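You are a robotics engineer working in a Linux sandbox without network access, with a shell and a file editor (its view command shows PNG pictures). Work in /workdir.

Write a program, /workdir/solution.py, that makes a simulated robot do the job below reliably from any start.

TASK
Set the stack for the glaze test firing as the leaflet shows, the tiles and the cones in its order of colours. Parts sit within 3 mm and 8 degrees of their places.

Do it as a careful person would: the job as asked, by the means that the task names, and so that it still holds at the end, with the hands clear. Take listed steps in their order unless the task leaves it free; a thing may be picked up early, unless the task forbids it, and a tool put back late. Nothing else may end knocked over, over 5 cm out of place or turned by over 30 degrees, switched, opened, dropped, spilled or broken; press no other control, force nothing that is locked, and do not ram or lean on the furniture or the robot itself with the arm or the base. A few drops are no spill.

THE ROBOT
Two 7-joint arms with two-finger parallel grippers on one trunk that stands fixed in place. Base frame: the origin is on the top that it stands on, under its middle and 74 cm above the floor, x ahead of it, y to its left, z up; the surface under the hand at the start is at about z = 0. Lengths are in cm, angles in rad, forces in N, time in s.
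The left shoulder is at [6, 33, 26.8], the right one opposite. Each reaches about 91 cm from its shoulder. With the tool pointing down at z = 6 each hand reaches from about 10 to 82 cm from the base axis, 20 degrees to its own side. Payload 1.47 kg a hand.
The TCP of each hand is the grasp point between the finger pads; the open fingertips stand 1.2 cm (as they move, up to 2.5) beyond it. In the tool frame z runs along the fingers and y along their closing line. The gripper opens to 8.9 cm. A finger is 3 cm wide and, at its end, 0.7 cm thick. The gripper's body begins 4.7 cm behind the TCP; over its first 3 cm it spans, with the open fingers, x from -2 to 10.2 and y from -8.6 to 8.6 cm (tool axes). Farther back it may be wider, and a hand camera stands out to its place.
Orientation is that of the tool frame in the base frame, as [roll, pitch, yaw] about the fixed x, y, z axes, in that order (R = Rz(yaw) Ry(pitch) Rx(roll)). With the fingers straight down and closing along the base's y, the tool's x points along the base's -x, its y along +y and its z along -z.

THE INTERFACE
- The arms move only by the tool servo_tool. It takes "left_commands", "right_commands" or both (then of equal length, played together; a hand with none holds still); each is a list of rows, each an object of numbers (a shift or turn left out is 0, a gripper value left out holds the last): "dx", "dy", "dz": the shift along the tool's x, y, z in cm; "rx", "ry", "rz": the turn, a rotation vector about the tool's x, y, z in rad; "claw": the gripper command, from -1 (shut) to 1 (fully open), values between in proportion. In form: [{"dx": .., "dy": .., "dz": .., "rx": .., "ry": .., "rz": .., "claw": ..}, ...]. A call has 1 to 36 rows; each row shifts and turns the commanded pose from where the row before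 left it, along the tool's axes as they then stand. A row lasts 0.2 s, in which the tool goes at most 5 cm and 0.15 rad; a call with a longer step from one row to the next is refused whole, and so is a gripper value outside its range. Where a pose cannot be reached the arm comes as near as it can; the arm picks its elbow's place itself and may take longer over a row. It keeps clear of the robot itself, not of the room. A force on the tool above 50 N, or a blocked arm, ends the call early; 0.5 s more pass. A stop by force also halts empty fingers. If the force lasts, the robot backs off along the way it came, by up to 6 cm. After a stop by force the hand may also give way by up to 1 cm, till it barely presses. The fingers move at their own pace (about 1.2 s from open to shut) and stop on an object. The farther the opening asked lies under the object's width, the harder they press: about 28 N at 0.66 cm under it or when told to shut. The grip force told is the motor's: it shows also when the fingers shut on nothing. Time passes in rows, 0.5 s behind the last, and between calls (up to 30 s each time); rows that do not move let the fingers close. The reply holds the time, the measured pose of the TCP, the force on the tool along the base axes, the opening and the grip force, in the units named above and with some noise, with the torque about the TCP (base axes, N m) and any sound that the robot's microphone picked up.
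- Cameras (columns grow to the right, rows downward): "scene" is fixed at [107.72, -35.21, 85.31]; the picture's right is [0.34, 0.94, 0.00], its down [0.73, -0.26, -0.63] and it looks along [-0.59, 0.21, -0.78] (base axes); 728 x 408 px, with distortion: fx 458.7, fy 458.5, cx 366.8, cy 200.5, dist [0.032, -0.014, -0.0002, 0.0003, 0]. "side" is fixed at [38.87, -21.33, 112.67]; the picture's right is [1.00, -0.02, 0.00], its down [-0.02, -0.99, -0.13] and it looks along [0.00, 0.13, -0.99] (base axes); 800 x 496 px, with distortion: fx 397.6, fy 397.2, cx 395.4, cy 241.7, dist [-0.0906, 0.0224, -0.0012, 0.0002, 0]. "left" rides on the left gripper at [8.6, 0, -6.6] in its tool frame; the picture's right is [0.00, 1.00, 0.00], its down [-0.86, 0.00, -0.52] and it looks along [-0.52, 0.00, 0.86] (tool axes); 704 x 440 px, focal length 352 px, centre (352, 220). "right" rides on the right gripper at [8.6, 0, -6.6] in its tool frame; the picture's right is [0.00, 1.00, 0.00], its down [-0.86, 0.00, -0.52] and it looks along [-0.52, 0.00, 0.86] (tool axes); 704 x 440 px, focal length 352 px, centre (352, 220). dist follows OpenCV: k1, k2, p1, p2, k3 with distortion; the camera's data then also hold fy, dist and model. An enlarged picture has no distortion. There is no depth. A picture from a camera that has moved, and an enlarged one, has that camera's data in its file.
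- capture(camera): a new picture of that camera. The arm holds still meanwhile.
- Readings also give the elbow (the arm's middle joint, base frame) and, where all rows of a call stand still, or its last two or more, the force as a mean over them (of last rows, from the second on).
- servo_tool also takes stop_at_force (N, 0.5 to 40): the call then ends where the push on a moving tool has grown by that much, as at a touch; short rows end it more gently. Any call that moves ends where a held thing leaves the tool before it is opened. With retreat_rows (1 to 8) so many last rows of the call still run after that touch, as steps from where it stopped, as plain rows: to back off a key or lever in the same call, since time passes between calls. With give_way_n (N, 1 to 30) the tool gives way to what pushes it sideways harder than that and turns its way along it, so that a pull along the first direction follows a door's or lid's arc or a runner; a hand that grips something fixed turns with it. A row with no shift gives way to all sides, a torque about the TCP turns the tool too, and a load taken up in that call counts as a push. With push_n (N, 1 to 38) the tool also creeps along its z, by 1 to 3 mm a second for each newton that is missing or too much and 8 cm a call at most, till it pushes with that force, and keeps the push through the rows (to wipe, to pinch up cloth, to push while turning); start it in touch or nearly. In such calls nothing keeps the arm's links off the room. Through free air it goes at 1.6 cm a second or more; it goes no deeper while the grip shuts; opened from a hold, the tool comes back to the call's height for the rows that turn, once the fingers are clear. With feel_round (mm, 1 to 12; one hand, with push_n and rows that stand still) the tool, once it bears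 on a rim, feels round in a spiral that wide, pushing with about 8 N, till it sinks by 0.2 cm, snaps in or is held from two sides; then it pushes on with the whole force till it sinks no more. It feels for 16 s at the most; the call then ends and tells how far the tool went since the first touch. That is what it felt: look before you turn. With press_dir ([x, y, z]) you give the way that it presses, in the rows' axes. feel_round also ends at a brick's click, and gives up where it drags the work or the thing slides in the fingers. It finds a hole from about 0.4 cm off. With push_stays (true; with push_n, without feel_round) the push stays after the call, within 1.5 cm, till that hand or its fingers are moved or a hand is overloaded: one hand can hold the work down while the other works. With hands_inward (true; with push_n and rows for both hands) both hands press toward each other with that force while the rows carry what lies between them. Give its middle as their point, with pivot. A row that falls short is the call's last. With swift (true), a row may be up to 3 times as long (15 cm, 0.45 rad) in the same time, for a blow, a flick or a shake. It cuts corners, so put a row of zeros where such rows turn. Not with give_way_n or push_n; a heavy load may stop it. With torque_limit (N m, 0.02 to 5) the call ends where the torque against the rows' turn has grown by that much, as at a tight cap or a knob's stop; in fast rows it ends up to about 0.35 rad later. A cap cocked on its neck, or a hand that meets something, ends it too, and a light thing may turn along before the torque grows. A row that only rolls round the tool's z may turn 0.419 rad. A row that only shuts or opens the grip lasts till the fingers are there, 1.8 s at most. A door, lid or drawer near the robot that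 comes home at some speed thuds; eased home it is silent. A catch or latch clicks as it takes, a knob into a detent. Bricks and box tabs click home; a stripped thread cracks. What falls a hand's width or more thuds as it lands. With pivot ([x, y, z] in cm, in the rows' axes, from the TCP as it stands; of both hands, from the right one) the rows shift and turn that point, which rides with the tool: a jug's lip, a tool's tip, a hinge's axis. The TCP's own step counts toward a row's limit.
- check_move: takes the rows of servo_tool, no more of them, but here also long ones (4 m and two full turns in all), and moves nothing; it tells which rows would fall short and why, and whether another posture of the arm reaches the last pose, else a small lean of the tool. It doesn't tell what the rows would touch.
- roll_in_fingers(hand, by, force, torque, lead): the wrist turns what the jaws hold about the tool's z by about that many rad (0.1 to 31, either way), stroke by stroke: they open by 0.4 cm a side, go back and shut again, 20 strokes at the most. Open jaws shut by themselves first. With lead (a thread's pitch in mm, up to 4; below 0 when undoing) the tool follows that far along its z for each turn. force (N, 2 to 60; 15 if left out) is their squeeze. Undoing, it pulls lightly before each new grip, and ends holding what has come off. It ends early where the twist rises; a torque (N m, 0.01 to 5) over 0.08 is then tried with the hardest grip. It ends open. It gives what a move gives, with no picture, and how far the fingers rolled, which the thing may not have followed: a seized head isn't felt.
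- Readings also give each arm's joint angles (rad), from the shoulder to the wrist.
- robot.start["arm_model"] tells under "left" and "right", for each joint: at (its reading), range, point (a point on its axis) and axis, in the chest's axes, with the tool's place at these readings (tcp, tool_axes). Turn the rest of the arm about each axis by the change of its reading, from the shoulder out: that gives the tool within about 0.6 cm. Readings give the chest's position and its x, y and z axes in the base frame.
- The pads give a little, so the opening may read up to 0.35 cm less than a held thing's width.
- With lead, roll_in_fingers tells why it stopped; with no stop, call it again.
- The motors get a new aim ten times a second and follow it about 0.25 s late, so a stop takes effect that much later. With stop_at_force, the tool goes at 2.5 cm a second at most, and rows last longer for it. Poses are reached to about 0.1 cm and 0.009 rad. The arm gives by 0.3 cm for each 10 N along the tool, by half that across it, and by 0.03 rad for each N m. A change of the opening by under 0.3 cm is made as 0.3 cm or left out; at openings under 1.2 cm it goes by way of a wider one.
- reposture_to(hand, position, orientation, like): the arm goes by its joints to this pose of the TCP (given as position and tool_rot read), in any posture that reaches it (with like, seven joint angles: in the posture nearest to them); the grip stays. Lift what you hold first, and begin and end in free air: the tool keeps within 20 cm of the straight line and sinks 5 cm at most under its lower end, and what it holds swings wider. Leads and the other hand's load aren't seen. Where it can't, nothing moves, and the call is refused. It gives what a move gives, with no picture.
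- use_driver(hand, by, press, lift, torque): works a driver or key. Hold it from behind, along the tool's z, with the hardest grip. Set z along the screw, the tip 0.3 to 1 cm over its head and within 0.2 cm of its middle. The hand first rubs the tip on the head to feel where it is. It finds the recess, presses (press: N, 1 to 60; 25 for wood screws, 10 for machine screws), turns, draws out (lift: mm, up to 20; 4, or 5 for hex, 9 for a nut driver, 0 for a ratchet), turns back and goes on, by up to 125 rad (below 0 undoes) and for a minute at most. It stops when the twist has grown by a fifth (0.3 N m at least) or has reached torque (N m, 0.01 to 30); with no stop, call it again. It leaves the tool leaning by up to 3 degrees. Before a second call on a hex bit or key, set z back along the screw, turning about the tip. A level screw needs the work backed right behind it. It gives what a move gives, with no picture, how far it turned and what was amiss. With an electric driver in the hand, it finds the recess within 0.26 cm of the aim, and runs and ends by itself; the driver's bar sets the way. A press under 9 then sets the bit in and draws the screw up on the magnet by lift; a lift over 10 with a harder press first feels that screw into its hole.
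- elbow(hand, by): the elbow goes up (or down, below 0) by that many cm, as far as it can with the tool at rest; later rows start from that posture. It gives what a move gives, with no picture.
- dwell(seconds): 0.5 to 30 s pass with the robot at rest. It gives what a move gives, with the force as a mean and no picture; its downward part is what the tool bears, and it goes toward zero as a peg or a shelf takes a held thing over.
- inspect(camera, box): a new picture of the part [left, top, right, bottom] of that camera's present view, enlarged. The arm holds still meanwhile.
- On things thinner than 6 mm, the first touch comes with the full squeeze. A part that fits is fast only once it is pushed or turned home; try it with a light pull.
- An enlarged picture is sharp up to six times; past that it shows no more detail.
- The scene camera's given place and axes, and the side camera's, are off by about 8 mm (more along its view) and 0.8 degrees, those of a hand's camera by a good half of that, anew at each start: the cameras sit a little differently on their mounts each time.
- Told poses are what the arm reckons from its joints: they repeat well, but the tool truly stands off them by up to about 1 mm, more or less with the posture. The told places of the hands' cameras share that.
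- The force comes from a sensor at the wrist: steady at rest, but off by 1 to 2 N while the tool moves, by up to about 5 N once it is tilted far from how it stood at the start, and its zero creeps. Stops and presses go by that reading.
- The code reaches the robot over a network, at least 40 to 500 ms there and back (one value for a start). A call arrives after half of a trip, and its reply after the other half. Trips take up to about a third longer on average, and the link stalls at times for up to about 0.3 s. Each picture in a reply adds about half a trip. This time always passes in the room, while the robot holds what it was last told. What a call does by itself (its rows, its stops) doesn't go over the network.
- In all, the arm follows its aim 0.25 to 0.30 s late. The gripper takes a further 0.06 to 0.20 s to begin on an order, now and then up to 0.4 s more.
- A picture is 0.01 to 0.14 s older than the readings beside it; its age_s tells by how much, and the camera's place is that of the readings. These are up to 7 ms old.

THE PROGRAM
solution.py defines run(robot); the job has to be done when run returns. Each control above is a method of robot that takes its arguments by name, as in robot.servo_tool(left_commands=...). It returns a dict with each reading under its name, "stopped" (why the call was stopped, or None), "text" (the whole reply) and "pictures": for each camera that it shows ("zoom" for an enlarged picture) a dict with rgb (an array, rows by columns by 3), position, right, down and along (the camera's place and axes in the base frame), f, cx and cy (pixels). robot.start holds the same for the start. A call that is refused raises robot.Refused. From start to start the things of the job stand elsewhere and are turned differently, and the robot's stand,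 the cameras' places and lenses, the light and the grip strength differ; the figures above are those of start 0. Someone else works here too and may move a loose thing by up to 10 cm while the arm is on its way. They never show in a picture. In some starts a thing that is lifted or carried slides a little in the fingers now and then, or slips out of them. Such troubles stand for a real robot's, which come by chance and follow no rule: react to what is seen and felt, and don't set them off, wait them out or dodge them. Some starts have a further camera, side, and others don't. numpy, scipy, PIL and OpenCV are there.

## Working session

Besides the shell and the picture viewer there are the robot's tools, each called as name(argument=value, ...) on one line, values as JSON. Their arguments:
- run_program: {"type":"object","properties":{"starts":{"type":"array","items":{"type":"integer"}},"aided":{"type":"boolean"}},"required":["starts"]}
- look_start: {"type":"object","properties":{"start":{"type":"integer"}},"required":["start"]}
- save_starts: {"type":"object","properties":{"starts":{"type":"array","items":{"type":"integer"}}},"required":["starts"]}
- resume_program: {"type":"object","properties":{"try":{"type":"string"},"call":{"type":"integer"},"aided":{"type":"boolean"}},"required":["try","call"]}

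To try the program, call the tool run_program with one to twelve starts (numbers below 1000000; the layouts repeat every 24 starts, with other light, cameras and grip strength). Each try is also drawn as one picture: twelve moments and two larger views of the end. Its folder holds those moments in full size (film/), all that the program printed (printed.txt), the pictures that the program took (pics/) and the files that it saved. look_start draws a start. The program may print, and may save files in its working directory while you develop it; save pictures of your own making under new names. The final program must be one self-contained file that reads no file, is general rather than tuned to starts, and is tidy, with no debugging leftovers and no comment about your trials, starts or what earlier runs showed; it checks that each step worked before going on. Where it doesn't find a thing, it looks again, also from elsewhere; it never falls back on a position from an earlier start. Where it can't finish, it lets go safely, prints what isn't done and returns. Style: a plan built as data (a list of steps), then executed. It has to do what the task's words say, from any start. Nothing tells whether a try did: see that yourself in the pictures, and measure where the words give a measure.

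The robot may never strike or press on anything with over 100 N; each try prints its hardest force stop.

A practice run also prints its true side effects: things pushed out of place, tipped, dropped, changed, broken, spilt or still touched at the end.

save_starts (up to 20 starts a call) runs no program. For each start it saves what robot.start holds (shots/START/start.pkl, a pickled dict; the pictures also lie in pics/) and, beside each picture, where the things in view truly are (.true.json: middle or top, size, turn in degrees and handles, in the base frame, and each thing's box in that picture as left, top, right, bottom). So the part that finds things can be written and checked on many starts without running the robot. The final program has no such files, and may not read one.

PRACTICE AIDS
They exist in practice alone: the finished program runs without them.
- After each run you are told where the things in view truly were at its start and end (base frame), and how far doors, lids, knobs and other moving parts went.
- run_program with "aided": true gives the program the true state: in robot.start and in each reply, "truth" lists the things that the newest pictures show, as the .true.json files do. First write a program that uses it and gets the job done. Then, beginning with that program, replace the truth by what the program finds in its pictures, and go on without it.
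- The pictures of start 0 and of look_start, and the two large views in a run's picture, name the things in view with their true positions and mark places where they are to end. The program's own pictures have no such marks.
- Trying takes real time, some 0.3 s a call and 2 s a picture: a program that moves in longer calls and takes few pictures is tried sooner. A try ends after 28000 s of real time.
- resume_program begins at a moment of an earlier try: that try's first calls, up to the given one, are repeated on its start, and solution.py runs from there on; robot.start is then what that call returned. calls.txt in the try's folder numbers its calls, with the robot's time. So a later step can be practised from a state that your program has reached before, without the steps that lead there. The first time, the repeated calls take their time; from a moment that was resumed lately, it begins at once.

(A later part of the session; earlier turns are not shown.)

View /workdir/tmp/a.png

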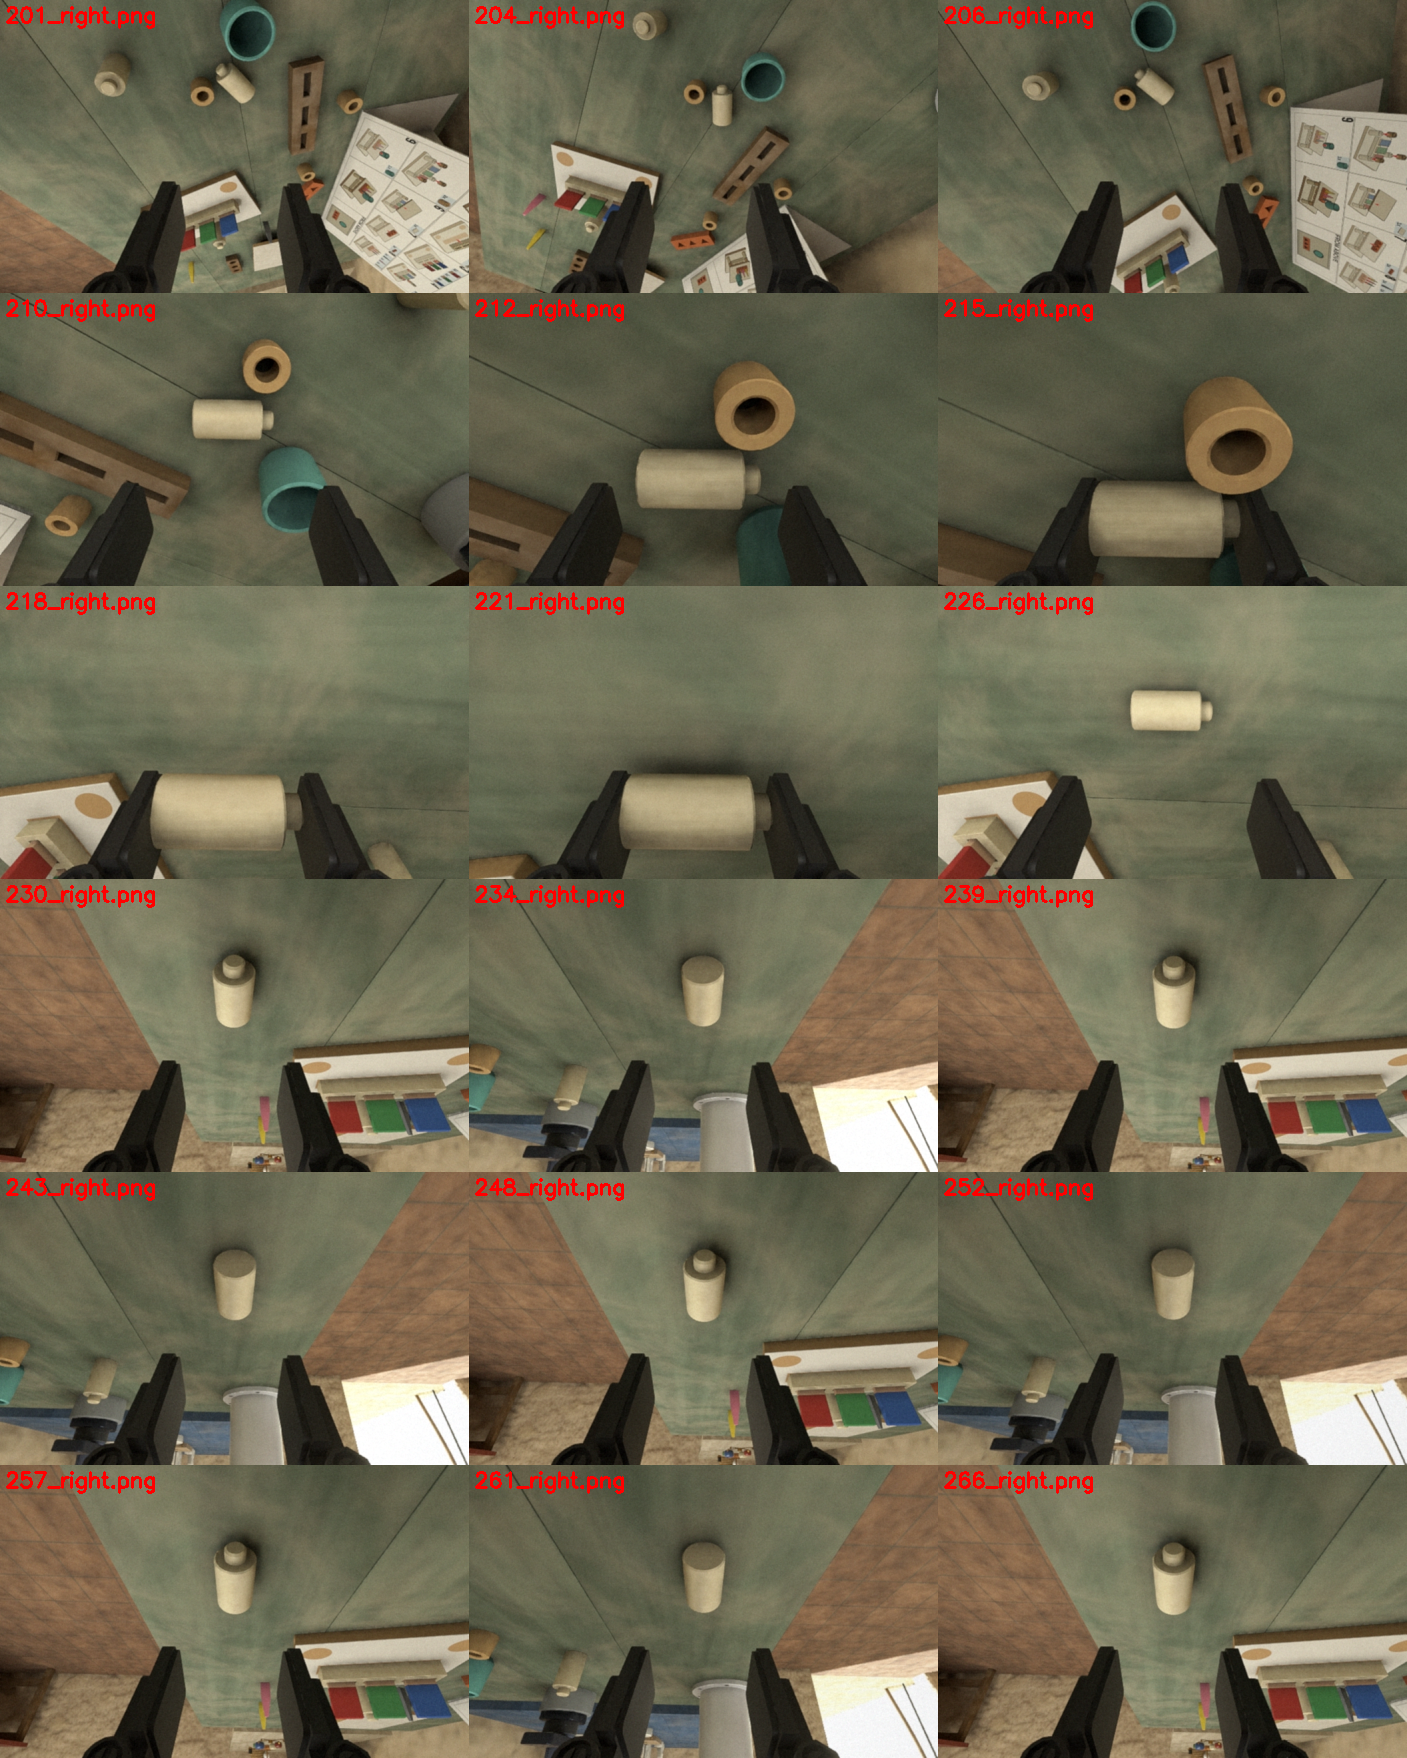

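```bash
cd /workdir && cat src/55_grips.py src/75_planner.py
```

```text
# ------------------------------------------------------------------- grips and approaches

PLAY = 1.4              # the jaws open this much wider than the part
STAND_OFF = 7.0         # a look from close by is taken this far back along the fingers
SHELF_LEAN = 0.44       # a low shelf is raised to this lean before it leaves its rest
# How far the jaws are tilted to get under a low shelf, how far they then reach over its
# edge, and the cost of that.
WEDGES = [(0.72, 2.7, 0), (0.84, 2.5, 2), (0.96, 2.25, 8)]

# tool is the tool's pose in the part's axes while the part is carried. Jaws that come askew
# turn the part by up to that angle as they shut, so it has to be set down and taken anew.
Grip = namedtuple("Grip", "tool width cost wedge bite askew", defaults=[0, 0, 0])
# A way of meeting a part at a pose. grip is the grip, turned by one of the part's symmetries;
# empty and loaded are the tool's poses from the part outward; the postures are those at the
# part and at the ends of these ways.
Station = namedtuple("Station", "cost grip empty loaded opening posture empty_posture loaded_posture")


def shelf_grips():
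    """Grips on the top shelf's edges: square ones that start as a wedge, and level ones."""
    for side, half, offsets in ((0, 10.25, (0, 2.6, 5.2)), (np.pi / 2, 8, (0, 2.3, 4.5, 7))):
        offsets = {sign * offset for offset in offsets for sign in (1, -1)}
        styles = [(0, *wedge) for wedge in WEDGES]
        styles += [(skew, 0, 3.4, 3 * abs(skew)) for skew in (-0.7, 0, 0.7)]
        for offset, roll, (skew, wedge, bite, cost) in itertools.product(
                offsets, (np.pi / 2, -np.pi / 2), styles):
            axes = pointing(side + skew - roll, 0, roll)
            edge = spin(2, side) @ (-half, offset, 0.45)
            tool = frame(axes, edge + axes[:, 2] * (bite - fingertip_reach(0.9)))
            yield Grip(tool, 0.9, cost + 0.7 * abs(offset), wedge, bite)


@functools.cache
def grips_of(kind):
    """The ways to hold a part, the plainest first.

    Tilted jaws take it with the pads' lower corners, or with the upper ones so as to stay short of it.
    """
    grips = list(shelf_grips()) if kind is TOP_SHELF else []
    for hold, tilt in itertools.product(kind.holds, np.radians(np.arange(-75, 46, 15))):
        for yaw in (0, np.pi) if kind.turns in (1, 3) else (0,):
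            axes = pointing(yaw, tilt)
            pad = (0.8 * np.sign(tilt), 0, fingertip_reach(hold.width) - (0.8 if tilt else 1.0))
            cost = hold.cost + 5 * abs(tilt) + 3 * tilt ** 2
            grips.append(Grip(frame(axes, hold.point - axes @ pad), hold.width, cost))
            if kind in (SETTER, PLAQUE):
                turns = (-0.6, 0.6) * bool(not hold.cost and 0.4 < abs(tilt) < 0.8)
            else:
                turns = (-0.35, 0.35) * bool(kind.turns == 3 and tilt < -0.9)
            grips += [grips[-1]._replace(cost=cost + 60, askew=turn) for turn in turns]
            if not kind.turns and 0.4 < abs(tilt) < 0.8:
                short = hold.point - axes @ np.multiply(pad, (-1, 1, 1))
                grips.append(Grip(frame(axes, short), hold.width, cost + 20))
    return sorted(grips, key=lambda grip: grip.cost)


def fallen_grips(thing):
    """Grips across and along a part that lies on its side. Those near its top end can stand it up.

    A cone's sloping faces tend to slip out of the pads; these hold it well where they reach below it.
    """
    kind, pose, grips = thing.kind, thing.pose, []
    heading = np.arctan2(pose[1, 2], pose[0, 2])
    side = np.array([-np.sin(heading), np.cos(heading), 0]) @ pose[:3, :3]
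    depth, top = (kind.corners @ np.cross(side, (0, 0, 1))).max() - 0.18, kind.patches[0][1][:, 2].max()
    across, ends = np.ptp(kind.corners @ side), [(np.pi / 2, kind.height)]
    bites = [(1.1, 1.1, 0), (1.05, depth, 30)] if kind.turns == 3 else [(across, depth, 0)]
    styles = [(0, width, below, lean, max(top - 1.1, 0.45 + 3 * np.cos(lean)), cost)
              for width, below, cost in bites for lean in np.radians((45, 35, 25, 15))]
    styles += [(turn, width, depth, lean, kind.middle[2], 5 + 5 * abs(lean) + 5 * turn)
               for turn, width in ends + [(0, across)] * (kind.turns != 3)
               for lean in np.radians((0, -20, 20, -40, 40))]
    for (turn, width, below, lean, height, cost), way in itertools.product(styles, (1, -1)):
        inset = min(below / (abs(np.sin(lean)) + np.cos(lean)), 0.9)
        axes = pointing(heading + turn + (way > 0) * np.pi, way * lean)
        pad = (np.sign(way * lean) * (1.6 - inset), 0, fingertip_reach(width) - inset)
        tool = frame(axes, (pose @ at(z=height))[:3, 3] - axes @ pad)
        grips += [Grip(inverse(pose) @ tool, width, cost)] * bool(height < kind.height + 0.15)
    return sorted(grips, key=lambda grip: grip.cost)


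def rise_of(kind):
    """How far a part is lifted straight up, to be clear of where it sits."""
    return 2.5 if kind is not TOP_SHELF else 1.5


def lies_low(kind, pose):
    """Whether this is a shelf that lies too low for a level hand."""
    return kind is TOP_SHELF and pose[2, 3] < 6


def ways(kind, pose, grip):
    """The tool's poses from a part outward, empty and loaded, and the opening to come with."""
    tool = pose @ at(yaw=grip.askew) @ grip.tool
    if kind is not TOP_SHELF:
        above = at(z=rise_of(kind)) @ tool
        way = [tool, above, above @ at(z=-STAND_OFF / 2), above @ at(z=-STAND_OFF)]
        return way, way, min(grip.width + PLAY + 6 * abs(grip.askew), FULL_OPENING)
    if not lies_low(kind, pose):
        loaded = [at(z=z) @ tool for z in (0, rise_of(kind), 3.5, 6)]
        return [tool @ at(z=-z) for z in (0, 3, 6, 9)], loaded, grip.width + PLAY
    return shelf_pickup(pose, grip)


def shelf_pickup(pose, grip):
    """The ways for a low shelf.

    The tilted jaws wedge its edge, and flatten as they raise it about the far end of its rest.
    """
    inward = grip.tool[:3, 2]
    ahead = frame(np.c_[inward, np.cross((0, 0, 1), inward), (0, 0, 1)])
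    tool, ahead = inverse(ahead) @ grip.tool, pose @ ahead
    edge, hinge = (-10.25, 4.7) if abs(inward[0]) > 0.7 else (-8, 5.1)

    def jaws(lean, wedge, play=0.0):
        """The tool and its opening when the shelf leans, and the jaws stand at an angle to it."""
        width = (0.9 + grip.bite * max(0, np.sin(wedge))) / np.cos(wedge) + play
        tilted = spin(1, wedge)
        tcp = tilted @ (grip.bite - fingertip_reach(width), 0, width / 2 - play / 5)
        tcp += edge, tool[1, 3], 0
        raised = ahead @ at(hinge) @ frame(spin(1, lean)) @ at(-hinge)
        return raised @ frame(tilted @ tool[:3, :3], tcp), width

    entry, opening = jaws(0, grip.wedge, 1.0)
    arc = [jaws(SHELF_LEAN * share, (grip.wedge + 0.03) * (1 - share ** 1.4) - 0.03)[0]
           for share in np.linspace(0, 1, 7)]
    level = at(z=13) @ pose @ grip.tool
    loaded = arc + [at(z=3) @ arc[-1], between(at(z=3) @ arc[-1], level, 0.5), level]
    return [entry @ at(z=-z) for z in (0, 3, 6.5, 10)], loaded, opening


def stations(kind, pose, grip, space_for):
    """The stations at which an arm can meet a part with that grip, the cheapest first.

    space_for(width, load, also) gives the arm's space without the part, plus the things in also.
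    """
    if lies_low(kind, pose) and not grip.wedge:
        return []
    grips = [grip._replace(tool=turn @ grip.tool) for turn in symmetries(kind)]
    empty, loaded, opening = map(np.array, zip(*(ways(kind, pose, g) for g in grips)))
    bare = space_for(opening[0], None, [Thing(kind, pose)])
    full = space_for(grip.width, Thing(kind, inverse(grip.tool)), [])
    arm = bare.arm
    rooms = [space.hand_room(way.reshape(-1, 4, 4)).reshape(way.shape[:2]) for space, way in (
        (bare, empty), (full, loaded[:, -3:]), (space_for(grip.width, None, []), loaded[:, :-3]))]
    hand_room = np.hstack(rooms).min(1)
    usable = np.flatnonzero((hand_room > TIGHT_ROOM) & (rooms[0][:, -1] > 1) & (rooms[1][:, -1] > 1))
    index, q = arm.postures(empty[usable, 0], max(32, 200 // len(grips)))
    if not len(index):
        return []
    blind, screens = np.zeros(len(grips)), Screens(full.solids)
    marks = apply(pose, 0.9 * kind.corners[::len(kind.corners) // 16 + 1] + (0, 0, 0.3))
    for n in usable[np.unique(index)] if kind is not TOP_SHELF else ():
        blind[n] = np.mean([screens.hide(eye[:3, 3], marks) for eye in empty[n, 1::2] @ HAND_CAMERA])
    index, room = usable[index], bare.arm_room(q)
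    index, q, room = index[room > 0], q[room > 0], room[room > 0]
    slack, ends, swing = arm.room_in_joints(q), [], 0
    for way, space in ((empty, bare), (loaded, full)):
        end = q
        for n in range(1, way.shape[1] if len(q) else 0):
            end = arm.follow(end, way[index, n])
            missed = np.maximum(*gap(arm.tool(end), way[index, n])) > 0.02
            slack = np.minimum(slack, arm.room_in_joints(end) - missed)
            room = np.minimum(room, space.arm_room(end))
        ends.append(end)
        swing = swing + np.abs(end - q).max(1)
    cost = (grip.cost + 3 * swing + 25 * (0.4 - slack).clip(0) + 1.5 * (4 - room).clip(0)
            + 8 * (0.7 - hand_room[index]).clip(0) + 25 * blind[index] + 15 * sag(arm, q).clip(0))
    bend = np.abs([end[:, 5] for end in ends]).min(0)
    cost += 20 * (BENT_WRIST + 0.1 - bend).clip(0) + 4 * (q[:, 5] < 0) * (kind is not TOP_SHELF)
    good = np.flatnonzero((slack > 0.1) & (room > 0))
    return [Station(cost[n], grips[index[n]], empty[index[n]], loaded[index[n]], opening[0],
                    q[n], ends[0][n], ends[1][n]) for n in good[np.argsort(cost[good])][:150]]


# ---------------------------------------------------------------------- planning a transfer

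# A station that a hand goes to, and the postures that lead there.
Leg = namedtuple("Leg", "hand station route")
# A hand, the stations at which it takes a thing and sets it down, and the cost of that.
Option = namedtuple("Option", "cost hand source target")
Transfer = namedtuple("Transfer", "leg goal")


class Planner:
    """Plans how a thing gets to a pose while the other things stay where they are."""

    def __init__(self, bench, thing, things=None):
        self.bench, self.rig, self.thing, self.kind = bench, bench.rig, thing, thing.kind
        self.riders, self.known = bench.riders(thing), {}
        self.things = bench.others(thing, *self.riders) if things is None else things
        self.fallen = thing in bench.things and thing.pose[2, 2] < 0.9 and bool(thing.kind.falls)
        self.grips = fallen_grips(thing) if self.fallen else grips_of(thing.kind)

    def space(self, hand, width, load=None, also=()):
        """An arm's space. What stands on the thing only counts where the thing itself does."""
        things = [*self.things, *also, *self.riders * bool(also)]
        return self.bench.space(hand, width, load, things, alone=True)

    def stations(self, pose, hand, grip):
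        key = pose.tobytes(), hand, grip.tool.tobytes(), grip.askew
            found = stations(self.kind, pose, grip, functools.partial(self.space, hand))
            for tool in (tool for shunned, tool in self.bench.shunned if shunned == hand):
                found = [s._replace(cost=s.cost + 40 * np.less(gap(s.empty[0], tool), (5, 0.5)).all())
                         for s in found]
            found.sort(key=lambda station: station.cost)
            self.known[key] = [station for station in found if station.cost < grip.cost + 80]

    def reachable(self):
        """Whether a hand can get at the thing with a plain grip."""
        return any(self.stations(self.thing.pose, hand, grip)
                   for grip in self.grips if grip.cost < 20 for hand in HANDS)

    def empty_leg(self, hand, station, pose):
        """The way of an empty hand to a station at the thing, or None."""
        space = self.space(hand, station.opening, None, [Thing(self.kind, pose)])
        route = space.route(self.rig.posture(hand), station.empty_posture, self.bench.random)
        return route and Leg(hand, station, route)

    def loaded_leg(self, hand, station, begin):
        """The way of a hand that holds the thing from a posture to a station, or None."""
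        space = self.space(hand, station.grip.width, Thing(self.kind, inverse(station.grip.tool)))
        route = space.route(begin, station.loaded_posture, self.bench.random)
        return route and Leg(hand, station, route)

    def options(self, start, goal, onward=False):
        """The cheapest pairs of stations at which one arm can take the thing and set it down."""
        options = []
        for grip, hand in itertools.product(self.grips, HANDS):
            if len(options) > 12 and grip.cost + 12 > min(option.cost for option in options):
                break
            ends = (start, hand, grip), (goal, hand, grip._replace(askew=0))
            if not all(self.stations(*end) for end in (ends[::-1] if onward else ends)):
                continue
            sources, targets = (self.stations(*end) for end in ends)
            starts, stops = (np.array([s.loaded_posture for s in end]) for end in (sources, targets))
            reach = travel_time(np.array([s.empty_posture for s in sources]), self.rig.posture(hand))
            costs = np.add.outer(0.6 * reach + [s.cost for s in sources], [t.cost for t in targets])
            costs += travel_time(starts[:, None], stops)
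            costs[np.outer(starts[:, 5], stops[:, 5]) < 0] = np.inf
            for _ in range(5):
                i, j = np.unravel_index(costs.argmin(), costs.shape)
                if costs[i, j] < np.inf:
                    options.append(Option(costs[i, j], hand, sources[i], targets[j]))
                costs[np.ix_(length(starts - starts[i]) < 1.5, length(stops - stops[j]) < 1.5)] = np.inf
        return sorted(options, key=lambda option: option.cost)

    def routed(self, options, start):
        """The leg to the source of the first option for which there are clear routes, or None."""
        for _, hand, source, target in options[:14]:
            onward = self.loaded_leg(hand, target, source.loaded_posture)
            leg = onward and self.empty_leg(hand, source, start)
            if leg:
                return leg
        return None

    def direct(self, goal):
        start = self.thing.pose
        options = [option for option in self.options(start, goal) if not option.source.grip.askew]
        leg = self.routed(options, start)
        return leg and Transfer(leg, goal)

    def pickup(self, goal):
        """A transfer that only gets the thing into a hand, or None."""
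        sources = [(hand, station) for grip, hand in itertools.product(self.grips, HANDS)
                   for station in unlike(self.stations(self.thing.pose, hand, grip), 2)]
        for hand, station in sorted(sources, key=lambda source: source[1].cost)[:14]:
            leg = self.empty_leg(hand, station, self.thing.pose)
            if leg:
                return Transfer(leg, goal)
        return None

    def parking_places(self, keep_off, lying=False):
        """Poses at which the thing can stand or lie on the table for a while, away from some points."""
        places = self.bench.table.area(3)[3:-3, 3:-3].reshape(-1, 3)
        room = nearest(MAST + solids_of(self.things), places + (0, 0, 1), 20) - self.kind.radius
        for point in keep_off:
            room = np.minimum(room, length((places - point)[:, :2]) - 20)
        reach = np.array([length((places - arm.shoulder)[:, :2]) for arm in self.rig.arms.values()])
        costs = (np.abs(reach.min(0) - 40) + 0.3 * reach.max(0) + 5 * (9 - room).clip(0)
                 + 0.2 * length(places - keep_off[-1]))
        costs[(room < 2) | (reach.min(0) < 20)] = np.inf
        poses, draw = [], self.bench.random.uniform
        rests = [r for r in resting_poses(self.kind) if abs(r[2, 2]) < 0.1] if lying else [at()]
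        while len(poses) < 16 and costs.min() < np.inf:
            best = places[costs.argmin()]
            poses += [at(*best, draw(-np.pi, np.pi)) @ rest for rest in (rests * 2)[:2]]
            costs[length(places - best) < 8] = np.inf
        return poses

    def ledges(self):
        """Poses in which a fallen cone lies on the tile rack, its tip jutting out for a good grip."""
        if self.kind.turns != 3 or abs(self.thing.pose[2, 3] - RACK.height - 0.5) < 0.15:
            return []
        rack, lying = self.bench.of_kind(RACK)[0].pose, at(z=RACK.height) @ resting_poses(self.kind)[1]
        rims = [at(x, -2.05) for x in (0, -2.9, 2.9, -7, 7)] + [at(yaw=np.pi / 2) @ at(y=-8.8)]
        poses = [rack @ turn @ rim @ lying for rim in rims for turn in symmetries(RACK)]
        return [pose for pose in poses
                if any(self.stations(pose, hand, grip) for grip in self.grips[:2] for hand in HANDS)]

    def parking(self, places, goal=None):
        """A transfer to one of these poses; with a goal, to one from where another leads there."""
        pairs = []
        for place in places:
            first = self.options(self.thing.pose, place)
            second = first and (goal is None or self.options(place, goal, True))
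            if second:
                cost = first[0].cost + (0 if goal is None else second[0].cost)
                pairs.append((cost, place, first, second))
            if len(pairs) > 3:
                break
        for _, place, first, second in sorted(pairs, key=lambda pair: pair[0]):
            leg = (goal is None or self.routed(second, place)) and self.routed(first, self.thing.pose)
            if leg:
                return Transfer(leg, place)
        return None

    def transfer(self, goal):
        """The next transfer on the thing's way to the goal, or None."""
        if self.kind is TOP_SHELF:
            return self.direct(goal) or self.pickup(goal)
        places = functools.partial(self.parking_places, [goal[:3, 3]])
        if self.fallen:
            return (self.parking(self.ledges()) or self.parking(places())
                    or self.parking(places(lying=True)))
        return self.direct(goal) or self.parking(places(), goal)

    def targets(self, hand, grip, goal, begin):
        """The stations at the goal, each with its cost from a posture, the cheapest first."""
        pairs = [(s.cost + 2 * travel_time(s.loaded_posture, begin), s)
                 for s in self.stations(goal, hand, grip) if s.loaded_posture[5] * begin[5] > 0]
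        return sorted(pairs, key=lambda pair: pair[0])

    def delivery(self, hand, grip, goal, begin, tries=6):
        """The leg on which a hand that holds the thing brings it to the goal, or None."""
        targets = unlike([station for _, station in self.targets(hand, grip, goal, begin)], tries)
        return next(filter(None, (self.loaded_leg(hand, station, begin) for station in targets)), None)

    def meetings(self, giver, grip, grips, goal):
        """Poses in the air with a station for either hand, as (cost, pose, given, taken)."""
        taker, random = other_hand(giver), self.bench.random

        def onward(taken):
            targets = self.targets(taker, taken.grip, goal, taken.loaded_posture)
            return targets[0][0] if targets else 50

        for _ in range(120):
            pose = at(*random.uniform((22, -30, 18, -np.pi), (65, 30, 38, np.pi)))
            given = self.targets(giver, grip, pose, self.rig.posture(giver))[:12:4]
            for n in random.permutation(len(grips))[:5 if given else 0]:
                meetings = [(cost + b.cost + onward(b), pose, a, b)
                            for b in unlike(self.stations(pose, taker, grips[n]), 5)
                            for cost, a in given if self.apart({giver: a, taker: b}) > 3]
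                if meetings:
                    yield min(meetings, key=lambda meeting: meeting[0])

    def handover(self, giver, grip, goal):
        """A pose in the air, the giver's leg to it, and the station at which the other hand takes over.

        If no grip that suits the goal can be had, any other one is a step on the way.
        """
        taker = other_hand(giver)
        level = [other for other in self.grips if not other.wedge]
        useful = [other for other in level if self.stations(goal, taker, other)]
        for grips in filter(None, (useful, useful, level, level)):
            meetings = itertools.islice(self.meetings(giver, grip, grips, goal), 40)
            for _, pose, given, taken in sorted(meetings, key=lambda meeting: meeting[0])[:8]:
                leg = self.loaded_leg(giver, given, self.rig.posture(giver))
                if leg and (grips is level
                            or self.delivery(taker, taken.grip, goal, taken.loaded_posture, 2)):
                    return pose, leg, taken
        raise Trouble("the hands find no place to meet")

    def apart(self, stations):
        """The least room between the arms while they come to and leave their stations."""
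        a, b = (arm.spheres(np.array([stations[hand].posture, stations[hand].empty_posture]))[0]
                for hand, arm in self.rig.arms.items())
        radii = np.add.outer(*(arm.radii for arm in self.rig.arms.values()))
        return (length(a[:, None, :, None] - b[:, None]) - radii).min()


def unlike(stations, count):
    """The first so many stations whose postures differ well from each other."""
    kept = []
    for station in stations:
        if len(kept) < count and all(length(station.posture - other.posture) > 1 for other in kept):
            kept.append(station)
    return kept
```

```bash
cd /workdir && wc -l src/*.py
```

```text
    34 src/00_head.py
   116 src/10_geometry.py
   172 src/20_arm.py
   151 src/30_parts.py
   159 src/40_view.py
   283 src/45_fit.py
   266 src/50_space.py
   175 src/55_grips.py
   118 src/60_rig.py
    58 src/65_table.py
   360 src/70_bench.py
   217 src/75_planner.py
   410 src/80_handler.py
   267 src/99_run.py
  2786 total
```

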